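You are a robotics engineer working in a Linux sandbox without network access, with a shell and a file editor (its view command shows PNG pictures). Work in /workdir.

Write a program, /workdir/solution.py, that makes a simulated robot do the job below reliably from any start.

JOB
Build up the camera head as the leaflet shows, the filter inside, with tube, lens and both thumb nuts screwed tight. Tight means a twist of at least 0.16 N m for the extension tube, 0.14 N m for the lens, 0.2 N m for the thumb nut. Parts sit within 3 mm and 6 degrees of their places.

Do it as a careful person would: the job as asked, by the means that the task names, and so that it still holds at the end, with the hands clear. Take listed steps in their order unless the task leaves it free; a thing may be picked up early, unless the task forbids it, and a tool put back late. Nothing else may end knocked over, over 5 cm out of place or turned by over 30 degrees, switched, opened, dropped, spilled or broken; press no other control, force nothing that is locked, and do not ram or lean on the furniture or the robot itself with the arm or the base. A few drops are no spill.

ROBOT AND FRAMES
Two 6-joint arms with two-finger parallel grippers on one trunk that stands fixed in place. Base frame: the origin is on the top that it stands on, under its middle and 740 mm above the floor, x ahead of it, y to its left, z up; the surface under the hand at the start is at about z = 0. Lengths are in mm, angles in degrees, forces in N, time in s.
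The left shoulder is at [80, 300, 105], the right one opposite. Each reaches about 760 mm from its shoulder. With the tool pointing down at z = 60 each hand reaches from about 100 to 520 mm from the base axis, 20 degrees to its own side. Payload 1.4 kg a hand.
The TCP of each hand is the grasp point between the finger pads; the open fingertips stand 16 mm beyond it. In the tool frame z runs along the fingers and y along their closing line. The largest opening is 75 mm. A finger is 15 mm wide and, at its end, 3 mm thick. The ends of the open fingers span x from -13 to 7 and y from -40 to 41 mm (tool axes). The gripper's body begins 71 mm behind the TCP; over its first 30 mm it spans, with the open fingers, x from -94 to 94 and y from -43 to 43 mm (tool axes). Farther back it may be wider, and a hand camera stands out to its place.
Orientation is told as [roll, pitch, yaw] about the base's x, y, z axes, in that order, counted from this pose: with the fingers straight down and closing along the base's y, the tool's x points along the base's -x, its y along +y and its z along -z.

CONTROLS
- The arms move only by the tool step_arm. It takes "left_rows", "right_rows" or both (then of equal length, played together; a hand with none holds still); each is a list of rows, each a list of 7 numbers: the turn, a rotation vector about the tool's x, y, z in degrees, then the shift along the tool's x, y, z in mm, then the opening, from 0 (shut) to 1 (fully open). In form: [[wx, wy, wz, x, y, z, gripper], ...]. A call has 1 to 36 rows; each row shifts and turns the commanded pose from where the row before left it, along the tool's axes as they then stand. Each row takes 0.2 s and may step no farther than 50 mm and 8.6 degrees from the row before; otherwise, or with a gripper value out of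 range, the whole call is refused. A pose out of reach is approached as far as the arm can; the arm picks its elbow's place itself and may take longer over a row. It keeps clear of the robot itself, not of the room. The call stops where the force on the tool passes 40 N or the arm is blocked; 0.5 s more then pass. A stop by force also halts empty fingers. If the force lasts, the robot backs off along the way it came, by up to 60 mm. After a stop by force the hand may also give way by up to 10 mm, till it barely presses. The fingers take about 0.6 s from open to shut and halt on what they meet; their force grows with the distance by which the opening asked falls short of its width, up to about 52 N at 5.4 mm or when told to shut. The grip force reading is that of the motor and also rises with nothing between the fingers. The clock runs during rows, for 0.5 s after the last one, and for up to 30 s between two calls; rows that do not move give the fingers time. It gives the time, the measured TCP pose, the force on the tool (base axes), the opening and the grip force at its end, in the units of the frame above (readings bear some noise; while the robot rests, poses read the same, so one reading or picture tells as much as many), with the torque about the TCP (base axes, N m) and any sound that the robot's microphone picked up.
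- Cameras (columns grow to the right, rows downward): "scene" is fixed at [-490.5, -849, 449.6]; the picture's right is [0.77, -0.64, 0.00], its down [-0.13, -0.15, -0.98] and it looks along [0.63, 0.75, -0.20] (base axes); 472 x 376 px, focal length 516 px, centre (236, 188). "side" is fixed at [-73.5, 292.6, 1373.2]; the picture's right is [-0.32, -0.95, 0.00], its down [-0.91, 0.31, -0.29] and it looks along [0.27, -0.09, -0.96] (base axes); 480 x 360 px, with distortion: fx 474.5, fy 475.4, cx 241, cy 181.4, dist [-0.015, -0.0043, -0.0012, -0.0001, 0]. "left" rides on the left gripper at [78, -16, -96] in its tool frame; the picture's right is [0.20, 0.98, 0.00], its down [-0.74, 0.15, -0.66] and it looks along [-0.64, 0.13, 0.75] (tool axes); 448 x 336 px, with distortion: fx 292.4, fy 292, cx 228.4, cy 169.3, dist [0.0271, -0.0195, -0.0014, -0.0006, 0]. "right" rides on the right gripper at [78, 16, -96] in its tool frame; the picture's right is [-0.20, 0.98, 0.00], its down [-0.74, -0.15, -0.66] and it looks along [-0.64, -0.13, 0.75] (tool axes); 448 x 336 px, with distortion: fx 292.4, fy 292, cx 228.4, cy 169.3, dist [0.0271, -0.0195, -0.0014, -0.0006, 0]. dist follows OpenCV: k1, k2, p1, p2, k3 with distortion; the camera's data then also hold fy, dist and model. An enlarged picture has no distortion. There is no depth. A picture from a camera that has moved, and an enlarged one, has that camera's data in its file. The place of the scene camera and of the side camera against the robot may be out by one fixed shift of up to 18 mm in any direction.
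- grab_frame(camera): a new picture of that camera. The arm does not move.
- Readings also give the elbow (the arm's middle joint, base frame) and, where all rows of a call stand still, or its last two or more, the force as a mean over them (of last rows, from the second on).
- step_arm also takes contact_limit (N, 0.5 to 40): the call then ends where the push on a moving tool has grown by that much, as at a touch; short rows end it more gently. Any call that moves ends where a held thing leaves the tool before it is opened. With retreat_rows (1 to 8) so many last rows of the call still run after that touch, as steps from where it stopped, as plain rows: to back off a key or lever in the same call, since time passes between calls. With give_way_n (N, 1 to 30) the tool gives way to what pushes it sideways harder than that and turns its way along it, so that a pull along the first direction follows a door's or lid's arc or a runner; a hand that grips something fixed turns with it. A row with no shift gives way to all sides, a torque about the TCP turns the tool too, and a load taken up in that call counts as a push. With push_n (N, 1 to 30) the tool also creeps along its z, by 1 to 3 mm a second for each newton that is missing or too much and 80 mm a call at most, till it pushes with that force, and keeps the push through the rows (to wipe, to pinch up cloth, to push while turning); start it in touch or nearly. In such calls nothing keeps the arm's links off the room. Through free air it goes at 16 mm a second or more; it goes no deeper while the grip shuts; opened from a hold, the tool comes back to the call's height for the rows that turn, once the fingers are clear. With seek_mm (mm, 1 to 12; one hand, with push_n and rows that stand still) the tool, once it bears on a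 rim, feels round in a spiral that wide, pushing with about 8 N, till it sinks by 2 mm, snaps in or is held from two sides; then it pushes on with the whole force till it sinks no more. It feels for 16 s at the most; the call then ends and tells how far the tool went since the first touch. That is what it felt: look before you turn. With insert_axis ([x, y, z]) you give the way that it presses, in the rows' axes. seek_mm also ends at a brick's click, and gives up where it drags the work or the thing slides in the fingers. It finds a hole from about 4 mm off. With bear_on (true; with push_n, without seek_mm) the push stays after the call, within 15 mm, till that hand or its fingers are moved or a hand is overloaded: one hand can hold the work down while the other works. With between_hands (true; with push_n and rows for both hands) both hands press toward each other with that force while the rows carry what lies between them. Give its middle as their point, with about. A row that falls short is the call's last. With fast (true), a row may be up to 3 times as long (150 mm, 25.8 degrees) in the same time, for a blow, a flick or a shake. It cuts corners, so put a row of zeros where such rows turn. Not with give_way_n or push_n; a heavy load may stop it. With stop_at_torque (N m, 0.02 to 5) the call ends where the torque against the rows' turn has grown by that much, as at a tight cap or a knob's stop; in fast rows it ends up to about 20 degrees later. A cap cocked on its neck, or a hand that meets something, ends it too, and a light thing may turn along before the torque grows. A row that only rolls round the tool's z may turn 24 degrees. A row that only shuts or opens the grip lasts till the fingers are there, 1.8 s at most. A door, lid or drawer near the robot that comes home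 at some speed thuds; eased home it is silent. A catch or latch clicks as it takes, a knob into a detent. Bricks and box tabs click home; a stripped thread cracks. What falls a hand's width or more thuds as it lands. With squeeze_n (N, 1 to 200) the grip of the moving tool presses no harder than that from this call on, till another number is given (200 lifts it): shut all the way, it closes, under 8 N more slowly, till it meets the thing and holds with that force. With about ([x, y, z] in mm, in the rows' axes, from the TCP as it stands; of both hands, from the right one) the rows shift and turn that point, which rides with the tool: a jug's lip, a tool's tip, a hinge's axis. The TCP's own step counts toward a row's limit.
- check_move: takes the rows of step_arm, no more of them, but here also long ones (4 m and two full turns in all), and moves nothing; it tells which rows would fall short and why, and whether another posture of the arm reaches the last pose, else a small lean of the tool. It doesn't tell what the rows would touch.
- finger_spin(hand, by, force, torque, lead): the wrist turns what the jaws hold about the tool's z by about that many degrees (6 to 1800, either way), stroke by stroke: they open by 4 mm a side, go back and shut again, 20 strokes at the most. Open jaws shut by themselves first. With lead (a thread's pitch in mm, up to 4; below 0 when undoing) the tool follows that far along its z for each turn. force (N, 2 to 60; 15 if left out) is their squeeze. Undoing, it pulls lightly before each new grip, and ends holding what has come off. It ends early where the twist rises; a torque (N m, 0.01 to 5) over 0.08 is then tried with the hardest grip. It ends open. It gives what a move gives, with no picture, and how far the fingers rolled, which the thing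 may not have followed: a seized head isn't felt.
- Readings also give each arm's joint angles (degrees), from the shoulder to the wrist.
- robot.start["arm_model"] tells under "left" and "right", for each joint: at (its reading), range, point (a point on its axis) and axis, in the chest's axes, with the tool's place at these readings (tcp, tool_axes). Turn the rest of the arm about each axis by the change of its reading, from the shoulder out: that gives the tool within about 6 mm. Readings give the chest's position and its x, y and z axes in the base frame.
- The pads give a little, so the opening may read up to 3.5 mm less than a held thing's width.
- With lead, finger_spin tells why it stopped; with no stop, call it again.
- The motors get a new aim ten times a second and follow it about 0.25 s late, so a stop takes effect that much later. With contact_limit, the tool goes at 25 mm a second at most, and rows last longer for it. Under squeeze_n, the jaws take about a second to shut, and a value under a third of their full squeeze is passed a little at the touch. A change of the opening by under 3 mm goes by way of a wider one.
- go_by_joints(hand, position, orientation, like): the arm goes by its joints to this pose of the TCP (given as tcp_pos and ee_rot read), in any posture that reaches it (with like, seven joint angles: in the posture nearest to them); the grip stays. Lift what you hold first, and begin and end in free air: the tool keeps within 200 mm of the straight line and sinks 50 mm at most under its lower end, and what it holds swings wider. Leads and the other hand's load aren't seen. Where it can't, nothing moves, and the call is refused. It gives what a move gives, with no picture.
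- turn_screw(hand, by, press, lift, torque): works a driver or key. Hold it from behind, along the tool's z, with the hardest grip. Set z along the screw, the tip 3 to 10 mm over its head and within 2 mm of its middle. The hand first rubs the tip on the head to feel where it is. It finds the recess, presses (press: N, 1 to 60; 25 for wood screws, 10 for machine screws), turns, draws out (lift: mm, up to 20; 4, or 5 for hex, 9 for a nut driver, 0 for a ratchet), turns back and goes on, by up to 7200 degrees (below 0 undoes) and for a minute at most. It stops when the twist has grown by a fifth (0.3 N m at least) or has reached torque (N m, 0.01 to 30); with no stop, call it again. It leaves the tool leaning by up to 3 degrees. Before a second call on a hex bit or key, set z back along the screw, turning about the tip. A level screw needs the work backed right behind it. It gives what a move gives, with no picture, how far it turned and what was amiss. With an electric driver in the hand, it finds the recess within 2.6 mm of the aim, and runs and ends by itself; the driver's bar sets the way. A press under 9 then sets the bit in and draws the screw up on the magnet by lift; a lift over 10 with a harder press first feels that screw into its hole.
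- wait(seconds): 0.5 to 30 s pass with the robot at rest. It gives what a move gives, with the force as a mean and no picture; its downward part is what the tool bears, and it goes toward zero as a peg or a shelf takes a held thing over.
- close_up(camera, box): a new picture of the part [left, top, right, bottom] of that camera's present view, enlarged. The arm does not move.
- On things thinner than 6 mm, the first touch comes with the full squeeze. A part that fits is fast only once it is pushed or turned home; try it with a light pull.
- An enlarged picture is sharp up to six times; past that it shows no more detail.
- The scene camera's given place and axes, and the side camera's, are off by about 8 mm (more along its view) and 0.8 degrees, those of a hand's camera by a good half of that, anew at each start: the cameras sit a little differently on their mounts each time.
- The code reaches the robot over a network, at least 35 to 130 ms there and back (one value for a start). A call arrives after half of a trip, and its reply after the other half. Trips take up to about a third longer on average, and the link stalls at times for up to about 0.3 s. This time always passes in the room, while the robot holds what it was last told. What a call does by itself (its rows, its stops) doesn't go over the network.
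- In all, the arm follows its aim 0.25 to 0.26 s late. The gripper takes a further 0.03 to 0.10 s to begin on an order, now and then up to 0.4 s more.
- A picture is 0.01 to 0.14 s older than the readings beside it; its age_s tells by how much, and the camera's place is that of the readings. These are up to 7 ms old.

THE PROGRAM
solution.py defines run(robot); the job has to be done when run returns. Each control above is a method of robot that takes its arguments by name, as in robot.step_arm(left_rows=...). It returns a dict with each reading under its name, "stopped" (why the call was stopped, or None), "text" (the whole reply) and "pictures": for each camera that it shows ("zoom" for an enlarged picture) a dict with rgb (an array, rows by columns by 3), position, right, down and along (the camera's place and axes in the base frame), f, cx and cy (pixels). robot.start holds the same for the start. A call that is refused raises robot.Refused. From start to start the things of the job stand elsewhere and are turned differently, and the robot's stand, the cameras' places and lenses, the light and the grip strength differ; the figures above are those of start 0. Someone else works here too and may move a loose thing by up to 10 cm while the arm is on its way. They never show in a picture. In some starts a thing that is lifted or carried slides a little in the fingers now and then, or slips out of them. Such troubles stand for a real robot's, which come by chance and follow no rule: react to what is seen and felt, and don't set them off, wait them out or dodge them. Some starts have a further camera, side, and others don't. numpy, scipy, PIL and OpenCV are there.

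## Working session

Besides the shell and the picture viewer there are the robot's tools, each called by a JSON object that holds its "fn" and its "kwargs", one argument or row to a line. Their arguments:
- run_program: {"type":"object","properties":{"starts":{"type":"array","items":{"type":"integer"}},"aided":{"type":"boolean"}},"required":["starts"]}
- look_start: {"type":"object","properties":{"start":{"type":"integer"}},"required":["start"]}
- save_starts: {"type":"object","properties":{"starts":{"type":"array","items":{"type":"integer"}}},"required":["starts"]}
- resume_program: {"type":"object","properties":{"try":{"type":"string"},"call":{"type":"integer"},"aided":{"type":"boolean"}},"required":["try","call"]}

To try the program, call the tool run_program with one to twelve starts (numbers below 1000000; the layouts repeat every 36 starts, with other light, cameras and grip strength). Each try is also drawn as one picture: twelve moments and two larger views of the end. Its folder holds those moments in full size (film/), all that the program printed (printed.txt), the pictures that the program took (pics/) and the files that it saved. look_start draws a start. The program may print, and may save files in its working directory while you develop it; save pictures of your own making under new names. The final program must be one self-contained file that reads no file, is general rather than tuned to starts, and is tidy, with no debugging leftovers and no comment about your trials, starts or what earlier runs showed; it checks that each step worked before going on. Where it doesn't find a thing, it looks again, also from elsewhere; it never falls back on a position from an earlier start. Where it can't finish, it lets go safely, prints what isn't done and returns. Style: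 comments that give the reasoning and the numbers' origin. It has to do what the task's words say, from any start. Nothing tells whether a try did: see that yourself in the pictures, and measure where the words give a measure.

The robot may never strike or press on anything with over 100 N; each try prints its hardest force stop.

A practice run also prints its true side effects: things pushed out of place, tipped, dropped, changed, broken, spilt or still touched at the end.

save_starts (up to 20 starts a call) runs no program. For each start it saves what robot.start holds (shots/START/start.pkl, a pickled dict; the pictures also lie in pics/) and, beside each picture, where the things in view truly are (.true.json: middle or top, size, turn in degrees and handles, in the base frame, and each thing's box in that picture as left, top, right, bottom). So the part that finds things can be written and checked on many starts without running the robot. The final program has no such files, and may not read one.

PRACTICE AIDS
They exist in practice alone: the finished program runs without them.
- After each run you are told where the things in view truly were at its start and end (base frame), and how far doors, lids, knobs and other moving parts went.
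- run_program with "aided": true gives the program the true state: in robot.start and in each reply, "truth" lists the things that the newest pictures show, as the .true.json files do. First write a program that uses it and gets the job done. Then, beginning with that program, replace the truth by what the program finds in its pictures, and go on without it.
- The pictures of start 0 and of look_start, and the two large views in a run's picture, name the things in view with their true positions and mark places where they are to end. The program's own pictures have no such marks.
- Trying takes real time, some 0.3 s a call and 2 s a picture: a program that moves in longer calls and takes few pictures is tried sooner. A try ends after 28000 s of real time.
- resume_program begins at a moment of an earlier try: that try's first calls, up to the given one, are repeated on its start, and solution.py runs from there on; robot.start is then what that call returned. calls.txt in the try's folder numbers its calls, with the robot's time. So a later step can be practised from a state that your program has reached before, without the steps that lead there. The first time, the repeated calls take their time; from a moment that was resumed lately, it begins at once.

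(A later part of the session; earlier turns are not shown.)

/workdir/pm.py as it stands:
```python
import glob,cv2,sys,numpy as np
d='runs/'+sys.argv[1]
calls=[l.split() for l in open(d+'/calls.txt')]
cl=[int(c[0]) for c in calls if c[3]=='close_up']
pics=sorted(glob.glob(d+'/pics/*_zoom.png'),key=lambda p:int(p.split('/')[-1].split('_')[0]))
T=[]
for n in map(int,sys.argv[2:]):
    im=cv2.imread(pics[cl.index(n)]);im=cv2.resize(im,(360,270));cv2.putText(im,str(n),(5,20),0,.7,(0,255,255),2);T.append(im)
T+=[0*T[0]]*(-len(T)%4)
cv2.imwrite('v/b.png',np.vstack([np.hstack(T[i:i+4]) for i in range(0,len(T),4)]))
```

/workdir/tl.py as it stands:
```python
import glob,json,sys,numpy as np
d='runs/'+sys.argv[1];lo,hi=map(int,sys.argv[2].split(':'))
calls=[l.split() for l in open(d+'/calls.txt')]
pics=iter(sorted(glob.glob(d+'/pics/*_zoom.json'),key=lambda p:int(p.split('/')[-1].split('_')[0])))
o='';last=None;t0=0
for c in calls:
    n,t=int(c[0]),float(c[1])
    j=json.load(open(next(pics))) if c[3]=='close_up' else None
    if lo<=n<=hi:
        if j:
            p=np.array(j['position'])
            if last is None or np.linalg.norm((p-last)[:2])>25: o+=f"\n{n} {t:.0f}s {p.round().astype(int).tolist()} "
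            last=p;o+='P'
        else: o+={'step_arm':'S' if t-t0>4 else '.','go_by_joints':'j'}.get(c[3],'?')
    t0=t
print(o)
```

{"fn": "run_program", "kwargs": {
  "starts": [478608,530306,873089,888810,698106,825658,21520,104602,481131,810932,211789,634137]
}}

```text
start 478608: the program ran to its end; ended at 1548 s after 622 calls; force stops 0; side effects: none; picture: runs/053_start478608/film.png
truly, at the start (base frame, mm): red filter middle [318.0, 350.0, 5.0], turned -116.0 degrees; ring light middle [334.0, -74.0, 8.0], turned -178.0 degrees; spacer middle [495.0, 285.0, 28.0], turned 34.0 degrees; spacer middle [399.0, 511.0, 34.0], turned 4.0 degrees; extension tube middle [450.0, 344.0, 9.0], turned -22.0 degrees; lens middle [289.0, 198.0, 19.0], turned 60.0 degrees; thumb nut middle [279.0, 261.0, 8.0], turned 47.0 degrees; thumb nut middle [213.0, 171.0, 8.0], turned 42.0 degrees; optics board middle [435.0, 490.0, 11.0], turned -70.0 degrees; leaflet middle [647.0, 240.0, 133.0], turned -88.0 degrees; light rest middle [410.0, 30.0, 6.0], turned -90.0 degrees
truly, at the end (base frame, mm): ring light middle [370.0, 250.0, 116.0], turned 90.0 degrees; spacer middle [371.0, 194.0, 80.0], turned -46.0 degrees; spacer middle [370.0, 306.0, 80.0], turned 24.0 degrees; extension tube middle [370.0, 250.0, 65.0], turned -27.0 degrees; lens middle [370.0, 250.0, 88.0], turned 141.0 degrees; thumb nut middle [370.0, 194.0, 125.0], turned 48.0 degrees; thumb nut middle [370.0, 306.0, 125.0], turned -17.0 degrees; optics board middle [435.0, 490.0, 11.0], turned -70.0 degrees

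start 530306: the program ran to its end; ended at 1725 s after 718 calls; force stops 0; side effects: none; picture: runs/053_start530306/film.png
truly, at the start (base frame, mm): red filter middle [243.0, -62.0, 5.0], turned -94.0 degrees; ring light middle [396.0, -99.0, 8.0], turned 72.0 degrees; spacer middle [419.0, 254.0, 28.0], turned -160.0 degrees; spacer middle [59.0, 151.0, 28.0], turned 47.0 degrees; extension tube middle [170.0, -91.0, 9.0], turned 47.0 degrees; lens middle [299.0, -21.0, 19.0], turned -84.0 degrees; thumb nut middle [432.0, -270.0, 8.0], turned 130.0 degrees; thumb nut middle [424.0, -357.0, 8.0], turned 172.0 degrees; light rest middle [360.0, -320.0, 6.0], turned -90.0 degrees; optics board middle [320.0, 120.0, 11.0], turned -90.0 degrees; box of nitrile gloves middle [640.0, 430.0, 33.0], turned -86.0 degrees; leaflet middle [586.0, -41.0, 133.0], turned -96.0 degrees
truly, at the end (base frame, mm): red filter middle [320.0, -100.0, 59.0], turned 155.0 degrees; ring light middle [320.0, -100.0, 116.0], turned 90.0 degrees; spacer middle [320.0, -44.0, 80.0], turned 158.0 degrees; spacer middle [320.0, -156.0, 80.0], turned -27.0 degrees; extension tube middle [320.0, -100.0, 65.0], turned 135.0 degrees; lens middle [320.0, -100.0, 88.0], turned -91.0 degrees; thumb nut middle [320.0, -156.0, 125.0], turned 173.0 degrees; thumb nut middle [320.0, -44.0, 125.0], turned -80.0 degrees; light rest middle [360.0, -320.0, 6.0], turned -90.0 degrees; optics board middle [320.0, 120.0, 11.0], turned -90.0 degrees
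the lens is not where it was; trying again

start 873089: the program ran to its end; ended at 1819 s after 773 calls; force stops 0; side effects: none; picture: runs/053_start873089/film.png
truly, at the start (base frame, mm): red filter middle [431.0, 589.0, 5.0], turned 9.0 degrees; ring light middle [384.0, 124.0, 16.0], turned 55.0 degrees; spacer middle [407.0, 509.0, 28.0], turned -127.0 degrees; spacer middle [274.0, 433.0, 34.0], turned 46.0 degrees; extension tube middle [203.0, 178.0, 9.0], turned -95.0 degrees; lens middle [305.0, 276.0, 19.0], turned 144.0 degrees; thumb nut middle [351.0, -136.0, 8.0], turned 178.0 degrees; thumb nut middle [286.0, 126.0, 8.0], turned -11.0 degrees; optics board middle [304.0, 430.0, 11.0], turned -85.0 degrees; light rest middle [357.0, 44.0, 6.0], turned -98.0 degrees
truly, at the end (base frame, mm): red filter middle [370.0, 200.0, 59.0], turned 21.0 degrees; ring light middle [370.0, 200.0, 116.0], turned 90.0 degrees; spacer middle [371.0, 256.0, 80.0], turned -166.0 degrees; spacer middle [370.0, 144.0, 80.0], turned 55.0 degrees; extension tube middle [370.0, 200.0, 65.0], turned -132.0 degrees; lens middle [370.0, 200.0, 88.0], turned 138.0 degrees; thumb nut middle [370.0, 256.0, 125.0], turned 159.0 degrees; thumb nut middle [370.0, 144.0, 125.0], turned 23.0 degrees; optics board middle [304.0, 430.0, 11.0], turned -85.0 degrees
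the filter is not where it was; trying again
the left arm stopped in row 18 (left hand): the held thing left the tool; the commanded pose is now the measured one; trying again
the left arm stopped in row 8 (left hand): the held thing left the tool; the commanded pose is now the measured one; trying again

start 888810: the program ran to its end; ended at 1536 s after 620 calls; force stops 0; side effects: none; picture: runs/053_start888810/film.png
truly, at the start (base frame, mm): red filter middle [257.0, -67.0, 5.0], turned -178.0 degrees; ring light middle [413.0, -198.0, 16.0], turned 179.0 degrees; spacer middle [159.0, 120.0, 34.0], turned -10.0 degrees; spacer middle [398.0, 52.0, 28.0], turned 34.0 degrees; extension tube middle [217.0, 210.0, 15.0], turned -137.0 degrees; lens middle [356.0, 136.0, 19.0], turned 142.0 degrees; thumb nut middle [312.0, -252.0, 8.0], turned 142.0 degrees; thumb nut middle [424.0, -23.0, 8.0], turned -5.0 degrees; light rest middle [400.0, -260.0, 6.0], turned -75.0 degrees; optics board middle [212.0, 187.0, 11.0], turned -92.0 degrees; leaflet middle [618.0, 79.0, 133.0], turned -92.0 degrees; box of nitrile gloves middle [640.0, 530.0, 33.0], turned -86.0 degrees
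truly, at the end (base frame, mm): red filter middle [320.0, 0.0, 59.0], turned 157.0 degrees; ring light middle [320.0, 0.0, 116.0], turned -90.0 degrees; spacer middle [321.0, 56.0, 80.0], turned -51.0 degrees; spacer middle [320.0, -56.0, 80.0], turned 55.0 degrees; extension tube middle [320.0, 0.0, 65.0], turned 139.0 degrees; lens middle [320.0, 0.0, 88.0], turned 102.0 degrees; thumb nut middle [320.0, 56.0, 125.0], turned -140.0 degrees; thumb nut middle [320.0, -56.0, 125.0], turned -62.0 degrees; optics board middle [212.0, 187.0, 11.0], turned -92.0 degrees; light rest middle [400.0, -260.0, 6.0], turned -75.0 degrees

start 698106: the program ran to its end; ended at 1648 s after 675 calls; force stops 0; side effects: none; picture: runs/053_start698106/film.png
truly, at the start (base frame, mm): red filter middle [412.0, 453.0, 5.0], turned -9.0 degrees; ring light middle [187.0, 31.0, 10.0], turned 146.0 degrees; spacer middle [296.0, 78.0, 28.0], turned 175.0 degrees; spacer middle [494.0, 103.0, 28.0], turned 141.0 degrees; extension tube middle [540.0, 163.0, 9.0], turned 119.0 degrees; lens middle [242.0, 383.0, 19.0], turned 40.0 degrees; thumb nut middle [381.0, 51.0, 8.0], turned 116.0 degrees; thumb nut middle [2.0, 97.0, 8.0], turned -165.0 degrees; optics board middle [523.0, 283.0, 11.0], turned -135.0 degrees; leaflet middle [593.0, -49.0, 133.0], turned -143.0 degrees; light rest middle [234.0, -10.0, 6.0], turned -96.0 degrees
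truly, at the end (base frame, mm): red filter middle [368.0, 127.0, 59.0], turned 142.0 degrees; ring light middle [368.0, 127.0, 116.0], turned 45.0 degrees; spacer middle [329.0, 88.0, 80.0], turned -153.0 degrees; spacer middle [408.0, 167.0, 80.0], turned 114.0 degrees; extension tube middle [368.0, 127.0, 65.0], turned -156.0 degrees; lens middle [368.0, 127.0, 88.0], turned -7.0 degrees; thumb nut middle [328.0, 88.0, 125.0], turned 70.0 degrees; thumb nut middle [407.0, 167.0, 125.0], turned 114.0 degrees

start 825658: the program ran to its end; ended at 1769 s after 755 calls; force stops 0; side effects: none; picture: runs/053_start825658/film.png
truly, at the start (base frame, mm): red filter middle [124.0, 138.0, 5.0], turned 81.0 degrees; ring light middle [463.0, -14.0, 8.0], turned -69.0 degrees; spacer middle [166.0, 67.0, 28.0], turned 18.0 degrees; spacer middle [497.0, 138.0, 28.0], turned 40.0 degrees; extension tube middle [277.0, -1.0, 9.0], turned -115.0 degrees; lens middle [494.0, 212.0, 19.0], turned -53.0 degrees; thumb nut middle [353.0, -160.0, 8.0], turned -40.0 degrees; thumb nut middle [167.0, -337.0, 8.0], turned 178.0 degrees; light rest middle [410.0, -270.0, 6.0], turned -90.0 degrees; optics board middle [370.0, 170.0, 11.0], turned -90.0 degrees; box of nitrile gloves middle [690.0, 480.0, 33.0], turned -86.0 degrees; leaflet middle [654.0, -3.0, 133.0], turned -89.0 degrees
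truly, at the end (base frame, mm): red filter middle [370.0, -50.0, 59.0], turned -135.0 degrees; ring light middle [370.0, -50.0, 116.0], turned -90.0 degrees; spacer middle [370.0, -106.0, 80.0], turned 57.0 degrees; spacer middle [370.0, 6.0, 80.0], turned 15.0 degrees; extension tube middle [370.0, -50.0, 65.0], turned -39.0 degrees; lens middle [370.0, -50.0, 88.0], turned -85.0 degrees; thumb nut middle [370.0, -106.0, 125.0], turned 112.0 degrees; thumb nut middle [370.0, 6.0, 125.0], turned -12.0 degrees; light rest middle [410.0, -270.0, 6.0], turned -90.0 degrees; optics board middle [370.0, 170.0, 11.0], turned -90.0 degrees
the filter is not where it was; trying again
the thumb nut does not show where it was put; trying again

start 21520: the program ran to its end; ended at 1623 s after 681 calls; force stops 0; side effects: none; picture: runs/053_start21520/film.png
truly, at the start (base frame, mm): red filter middle [476.0, 537.0, 8.0], turned -69.0 degrees; ring light middle [441.0, 175.0, 11.0], turned 109.0 degrees; spacer middle [632.0, 377.0, 28.0], turned 178.0 degrees; spacer middle [456.0, 273.0, 28.0], turned -16.0 degrees; extension tube middle [222.0, 555.0, 9.0], turned 36.0 degrees; lens middle [186.0, 295.0, 19.0], turned 137.0 degrees; thumb nut middle [289.0, 191.0, 8.0], turned 85.0 degrees; thumb nut middle [147.0, 59.0, 8.0], turned 32.0 degrees; optics board middle [401.0, 497.0, 11.0], turned -97.0 degrees; leaflet middle [620.0, 129.0, 133.0], turned -89.0 degrees; light rest middle [410.0, 30.0, 6.0], turned -90.0 degrees
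truly, at the end (base frame, mm): red filter middle [370.0, 250.0, 59.0], turned 149.0 degrees; ring light middle [370.0, 250.0, 116.0], turned -90.0 degrees; spacer middle [370.0, 306.0, 80.0], turned -179.0 degrees; spacer middle [371.0, 194.0, 80.0], turned -114.0 degrees; extension tube middle [370.0, 250.0, 65.0], turned 44.0 degrees; lens middle [370.0, 250.0, 88.0], turned 176.0 degrees; thumb nut middle [370.0, 194.0, 125.0], turned 83.0 degrees; thumb nut middle [370.0, 306.0, 125.0], turned 134.0 degrees; optics board middle [401.0, 497.0, 11.0], turned -97.0 degrees
the filter is not where it was; trying again

start 104602: the program ran to its end; ended at 1662 s after 734 calls; force stops 0; side effects: none; picture: runs/053_start104602/film.png
truly, at the start (base frame, mm): red filter middle [467.0, 262.0, 5.0], turned 33.0 degrees; ring light middle [312.0, -272.0, 20.0], turned 83.0 degrees; spacer middle [146.0, 48.0, 28.0], turned -56.0 degrees; spacer middle [220.0, -70.0, 28.0], turned 172.0 degrees; extension tube middle [279.0, -101.0, 9.0], turned 165.0 degrees; lens middle [223.0, -9.0, 19.0], turned 129.0 degrees; thumb nut middle [227.0, -220.0, 8.0], turned 129.0 degrees; thumb nut middle [462.0, -139.0, 8.0], turned 58.0 degrees; light rest middle [305.0, -306.0, 6.0], turned -98.0 degrees; optics board middle [370.0, 170.0, 11.0], turned -90.0 degrees; leaflet middle [651.0, 63.0, 133.0], turned -96.0 degrees; box of nitrile gloves middle [690.0, 480.0, 33.0], turned -86.0 degrees
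truly, at the end (base frame, mm): red filter middle [370.0, -50.0, 59.0], turned 8.0 degrees; ring light middle [370.0, -50.0, 116.0], turned 90.0 degrees; spacer middle [371.0, 6.0, 80.0], turned 52.0 degrees; spacer middle [370.0, -106.0, 80.0], turned -150.0 degrees; extension tube middle [370.0, -50.0, 65.0], turned -166.0 degrees; lens middle [370.0, -50.0, 88.0], turned 78.0 degrees; thumb nut middle [370.0, 6.0, 125.0], turned -163.0 degrees; thumb nut middle [370.0, -106.0, 125.0], turned 45.0 degrees; light rest middle [306.0, -306.0, 6.0], turned -98.0 degrees; optics board middle [370.0, 170.0, 11.0], turned -90.0 degrees
the filter is not where it was; trying again

start 481131: the program ran to its end; ended at 1588 s after 673 calls; force stops 0; side effects: none; picture: runs/053_start481131/film.png
truly, at the start (base frame, mm): red filter middle [185.0, 126.0, 5.0], turned 168.0 degrees; ring light middle [370.0, -295.0, 14.0], turned 77.0 degrees; spacer middle [139.0, 92.0, 28.0], turned -67.0 degrees; spacer middle [356.0, 37.0, 28.0], turned -43.0 degrees; extension tube middle [482.0, -80.0, 9.0], turned -145.0 degrees; lens middle [441.0, 250.0, 25.0], turned 72.0 degrees; thumb nut middle [452.0, -184.0, 8.0], turned -139.0 degrees; thumb nut middle [234.0, 19.0, 8.0], turned 65.0 degrees; light rest middle [428.0, -273.0, 6.0], turned -108.0 degrees; optics board middle [405.0, 189.0, 11.0], turned -104.0 degrees; box of nitrile gloves middle [690.0, 480.0, 33.0], turned -86.0 degrees; leaflet middle [652.0, -8.0, 133.0], turned -93.0 degrees
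truly, at the end (base frame, mm): red filter middle [370.0, -50.0, 59.0], turned 6.0 degrees; ring light middle [370.0, -50.0, 116.0], turned 90.0 degrees; spacer middle [370.0, 6.0, 80.0], turned -27.0 degrees; spacer middle [370.0, -106.0, 80.0], turned 7.0 degrees; extension tube middle [370.0, -50.0, 65.0], turned -55.0 degrees; lens middle [370.0, -50.0, 88.0], turned 111.0 degrees; thumb nut middle [370.0, -106.0, 125.0], turned -126.0 degrees; thumb nut middle [370.0, 6.0, 125.0], turned 67.0 degrees; light rest middle [428.0, -273.0, 6.0], turned -108.0 degrees; optics board middle [405.0, 189.0, 11.0], turned -104.0 degrees
the spacer does not show where it was put; trying again

start 810932: the program ran to its end; ended at 1622 s after 682 calls; force stops 0; side effects: none; picture: runs/053_start810932/film.png
truly, at the start (base frame, mm): red filter middle [357.0, -10.0, 11.0], turned -45.0 degrees; ring light middle [230.0, -132.0, 8.0], turned 138.0 degrees; spacer middle [135.0, 185.0, 28.0], turned 148.0 degrees; spacer middle [440.0, -142.0, 28.0], turned -26.0 degrees; extension tube middle [379.0, 84.0, 13.0], turned 155.0 degrees; lens middle [432.0, -9.0, 19.0], turned 105.0 degrees; thumb nut middle [194.0, -206.0, 8.0], turned 167.0 degrees; thumb nut middle [352.0, -280.0, 8.0], turned -112.0 degrees; optics board middle [328.0, 165.0, 11.0], turned -54.0 degrees; light rest middle [316.0, -166.0, 6.0], turned -69.0 degrees; leaflet middle [580.0, -29.0, 133.0], turned -86.0 degrees; box of nitrile gloves middle [640.0, 530.0, 33.0], turned -86.0 degrees
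truly, at the end (base frame, mm): red filter middle [320.0, 0.0, 59.0], turned 127.0 degrees; ring light middle [320.0, 0.0, 116.0], turned 90.0 degrees; spacer middle [320.0, 56.0, 80.0], turned 86.0 degrees; spacer middle [321.0, -56.0, 80.0], turned 16.0 degrees; extension tube middle [320.0, 0.0, 65.0], turned 70.0 degrees; lens middle [320.0, 0.0, 88.0], turned 115.0 degrees; thumb nut middle [320.0, -56.0, 125.0], turned 97.0 degrees; thumb nut middle [320.0, 56.0, 125.0], turned -6.0 degrees; optics board middle [327.0, 167.0, 11.0], turned -54.0 degrees; light rest middle [316.0, -166.0, 6.0], turned -69.0 degrees
the right arm stopped in row 8 (right hand): the held thing left the tool; the commanded pose is now the measured one; trying again

start 211789: the program ran to its end; ended at 1542 s after 650 calls; force stops 0; side effects: none; picture: runs/053_start211789/film.png
truly, at the start (base frame, mm): red filter middle [508.0, -21.0, 5.0], turned 168.0 degrees; ring light middle [260.0, -314.0, 8.0], turned -34.0 degrees; spacer middle [377.0, -25.0, 28.0], turned 166.0 degrees; spacer middle [442.0, -117.0, 28.0], turned -48.0 degrees; extension tube middle [249.0, 158.0, 13.0], turned -174.0 degrees; lens middle [513.0, -249.0, 19.0], turned -73.0 degrees; thumb nut middle [303.0, -156.0, 8.0], turned -73.0 degrees; thumb nut middle [498.0, -432.0, 8.0], turned 169.0 degrees; light rest middle [331.0, -289.0, 6.0], turned -57.0 degrees; optics board middle [330.0, 112.0, 11.0], turned -78.0 degrees; leaflet middle [671.0, -200.0, 133.0], turned -87.0 degrees; box of nitrile gloves middle [690.0, 380.0, 33.0], turned -86.0 degrees
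truly, at the end (base frame, mm): red filter middle [370.0, -150.0, 59.0], turned -74.0 degrees; ring light middle [370.0, -150.0, 116.0], turned 90.0 degrees; spacer middle [371.0, -94.0, 80.0], turned -157.0 degrees; spacer middle [370.0, -206.0, 80.0], turned -79.0 degrees; extension tube middle [370.0, -150.0, 65.0], turned 140.0 degrees; lens middle [370.0, -150.0, 88.0], turned -42.0 degrees; thumb nut middle [370.0, -206.0, 125.0], turned -131.0 degrees; thumb nut middle [370.0, -94.0, 125.0], turned -95.0 degrees; light rest middle [331.0, -289.0, 6.0], turned -57.0 degrees; optics board middle [330.0, 112.0, 11.0], turned -78.0 degrees

start 634137: the program ran to its end; ended at 1645 s after 635 calls; force stops 0; side effects: none; picture: runs/053_start634137/film.png
truly, at the start (base frame, mm): red filter middle [277.0, 186.0, 11.0], turned -94.0 degrees; ring light middle [342.0, -498.0, 15.0], turned 85.0 degrees; spacer middle [452.0, -81.0, 28.0], turned 41.0 degrees; spacer middle [262.0, -52.0, 28.0], turned -2.0 degrees; extension tube middle [327.0, -65.0, 9.0], turned -179.0 degrees; lens middle [535.0, 180.0, 19.0], turned 15.0 degrees; thumb nut middle [156.0, -107.0, 8.0], turned 15.0 degrees; thumb nut middle [443.0, -172.0, 8.0], turned -109.0 degrees; light rest middle [332.0, -394.0, 6.0], turned -78.0 degrees; optics board middle [330.0, 114.0, 11.0], turned -90.0 degrees; leaflet middle [644.0, -121.0, 133.0], turned -82.0 degrees; box of nitrile gloves middle [690.0, 380.0, 33.0], turned -86.0 degrees
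truly, at the end (base frame, mm): red filter middle [370.0, -150.0, 59.0], turned -5.0 degrees; ring light middle [370.0, -150.0, 116.0], turned -90.0 degrees; spacer middle [370.0, -206.0, 80.0], turned 66.0 degrees; spacer middle [371.0, -94.0, 80.0], turned 39.0 degrees; extension tube middle [370.0, -150.0, 65.0], turned 10.0 degrees; lens middle [370.0, -150.0, 88.0], turned -58.0 degrees; thumb nut middle [370.0, -94.0, 125.0], turned -68.0 degrees; thumb nut middle [370.0, -206.0, 125.0], turned 75.0 degrees; light rest middle [332.0, -394.0, 6.0], turned -78.0 degrees; optics board middle [330.0, 114.0, 11.0], turned -90.0 degrees
```

```bash
cd /workdir; python3 tl.py 053_start478608 95:175 | cut -c1-100; echo; python3 tl.py 053_start825658 470:720 | cut -c1-100; echo; python3 tl.py 053_start481131 310:450 | cut -c1-100
```

```text
SjS
98 227s [302, 271, 165] P.P.P....S.
109 249s [362, 327, 197] PPS..PP...P..P.SjS
127 282s [489, 269, 166] P.P.P........
140 301s [399, 172, 197] PPS.PP....PP...P..P..jS
163 336s [353, 357, 188] PP.P.S.S.S.
174 362s [406, 354, 143] P.


470 984s [273, 71, 242] P.............P..P.SjS
492 1028s [472, -126, 120] P.P.P......
503 1043s [336, -158, 224] PPS....PP.....P..P.SjS
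525 1079s [328, -115, 180] P.P.P..........S.
542 1107s [403, -139, 295] PPS..PP....P..P.S.jS
562 1145s [277, -150, 263] PP.P.SSSSS.
573 1193s [306, -20, 219] PSSSSSS.PSSSSSS.PSSSSSS.PSSSS.
603 1368s [270, -134, 213] Pj...............PP.SjS
626 1402s [174, -330, 190] P.P.P.....SS
638 1426s [365, -3, 303] PPS......PP.....P..P..S.jS
664 1466s [236, 0, 311] PPSjS
669 1479s [284, -60, 254] PP.P.SSSSS.
680 1522s [267, 55, 212] PSSSSSS.PSSSSSS.PSSSSSS.PSSSSSS.PSSSSS..
720 1724s [384, -100, 205] P


310 730s [348, 169, 88] P....P...........S
328 758s [270, -30, 220] PP.........PP........PP........PP........PP................P..P..Sj.
396 846s [251, -67, 266] PP.jS
401 862s [23, 114, 165] P.P.P.....S
412 880s [269, -55, 263] PPS.......PP..........P..P.SjS
442 929s [255, -339, 114] P.P..P...
```

```bash
cd /workdir; P(){ awk -v a=$2 -v b=$3 '$4=="close_up" && $1>=a && $1<=b {print $1}' runs/$1/calls.txt; }; python3 pm.py 053_start478608 120 123 163 164; cp v/b.png v/b1.png; python3 pm.py 053_start825658 $(P 053_start825658 652 665); cp v/b.png v/b2.png; python3 pm.py 053_start481131 $(P 053_start481131 380 397); python3 -c "
import cv2,numpy as np
cv2.imwrite('v/c.png',np.vstack([cv2.imread(f'v/{n}.png') for n in ('b1','b2','b')]))"
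```

```text
Traceback (most recent call last):
  File "/workdir/pm.py", line 8, in <module>
    im=cv2.imread(pics[cl.index(n)]);im=cv2.resize(im,(360,270));cv2.putText(im,str(n),(5,20),0,.7,(0,255,255),2);T.append(im)
                       ~~~~~~~~^^^
ValueError: 120 is not in list
```

View /workdir/v/c.png

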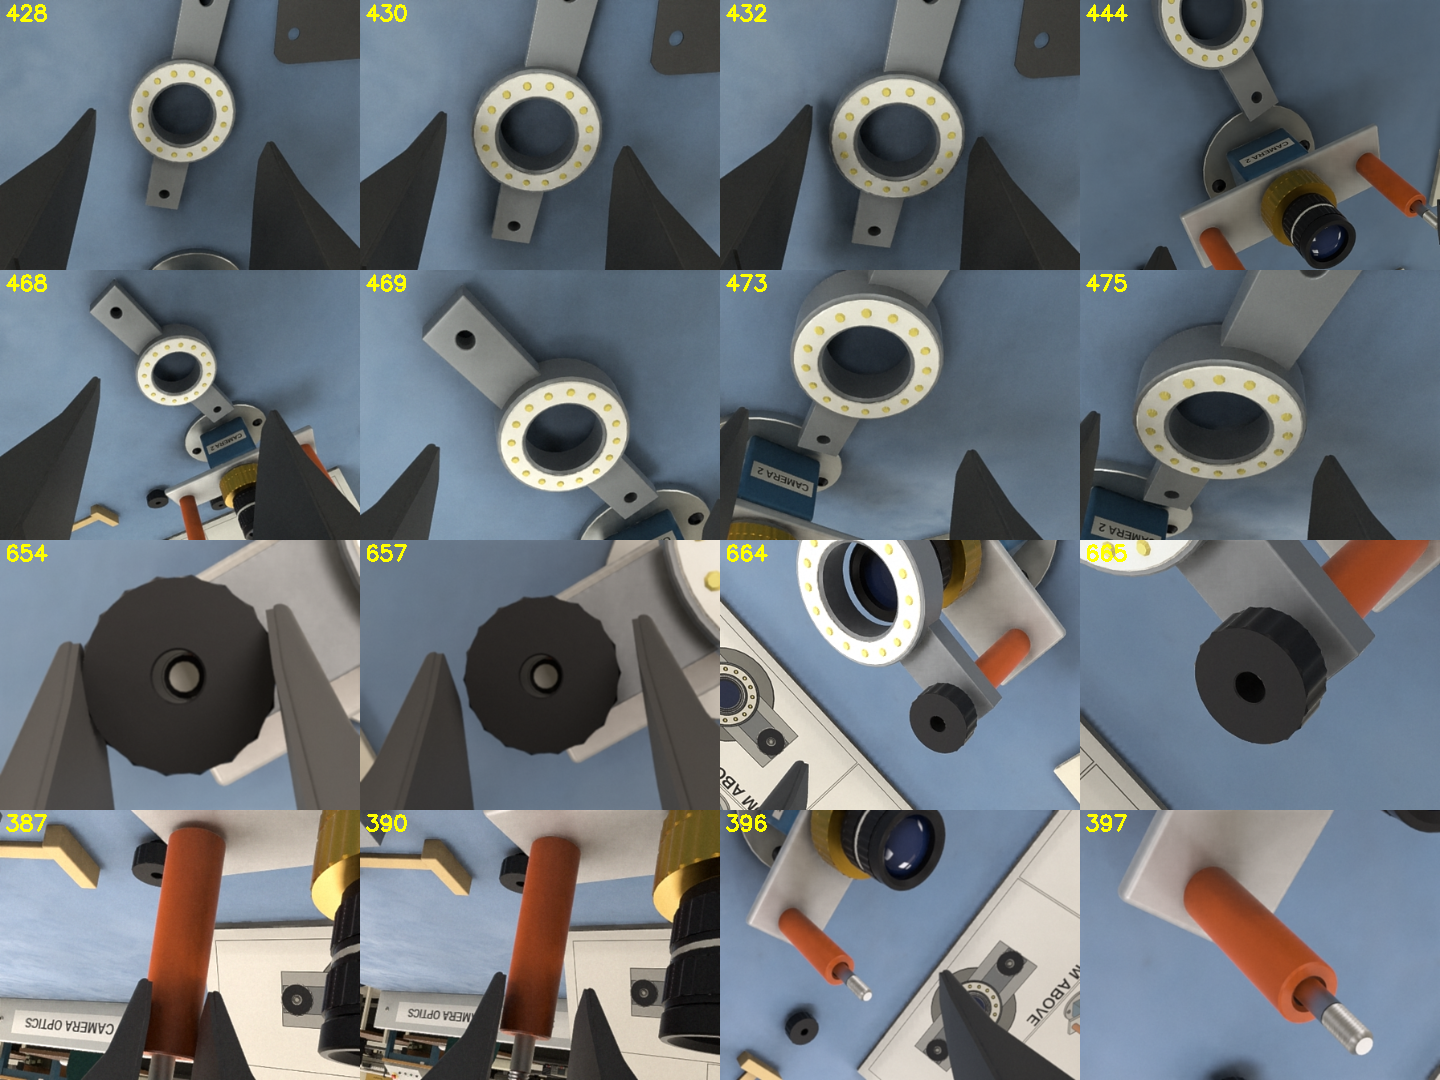

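```bash
cd /workdir; P(){ awk -v a=$2 -v b=$3 '$4=="close_up" && $1>=a && $1<=b {print $1}' runs/$1/calls.txt; }; python3 pm.py 053_start478608 $(P 053_start478608 118 124) 163 164; cmp solution.py final_5.py && cmp solution.py runs/053_start478608/solution.py && echo same; grep -nE "open\(|pickle|DEV|truth|note\(|imwrite|np\.(load|save)" solution.py; cat runs/05[13]_*/printed.txt | cut -c1-90 | sed -E 's/the (filter|lens|ring light|spacer|thumb nut|extension tube)/the PART/; s/(left|right) arm stopped.*: the held/held/' | sort | uniq -c
```

```text
same
      3 the PART does not show where it was put; trying again
     10 the PART is not where it was; trying again
      1 the held thing left the tool; the commanded p
      2 the held thing left the tool; the commanded po
      1 the held thing left the tool; the commanded pos
      1 the left arm fell short of a pose or met something; trying again
```

View /workdir/v/b.png

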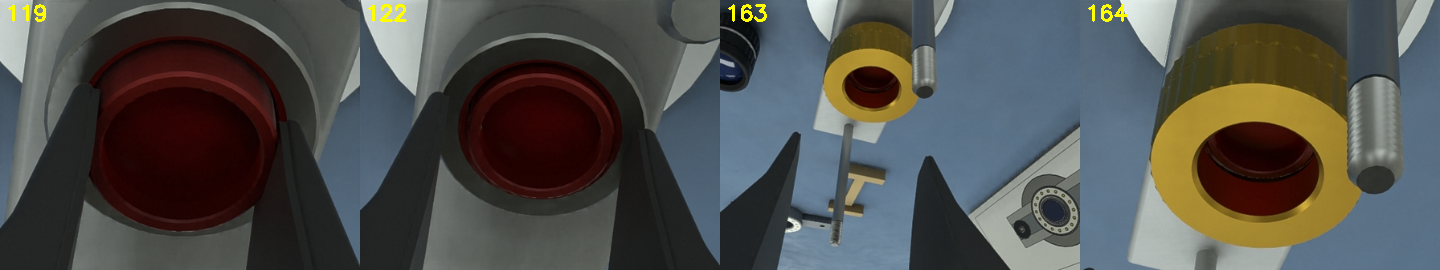

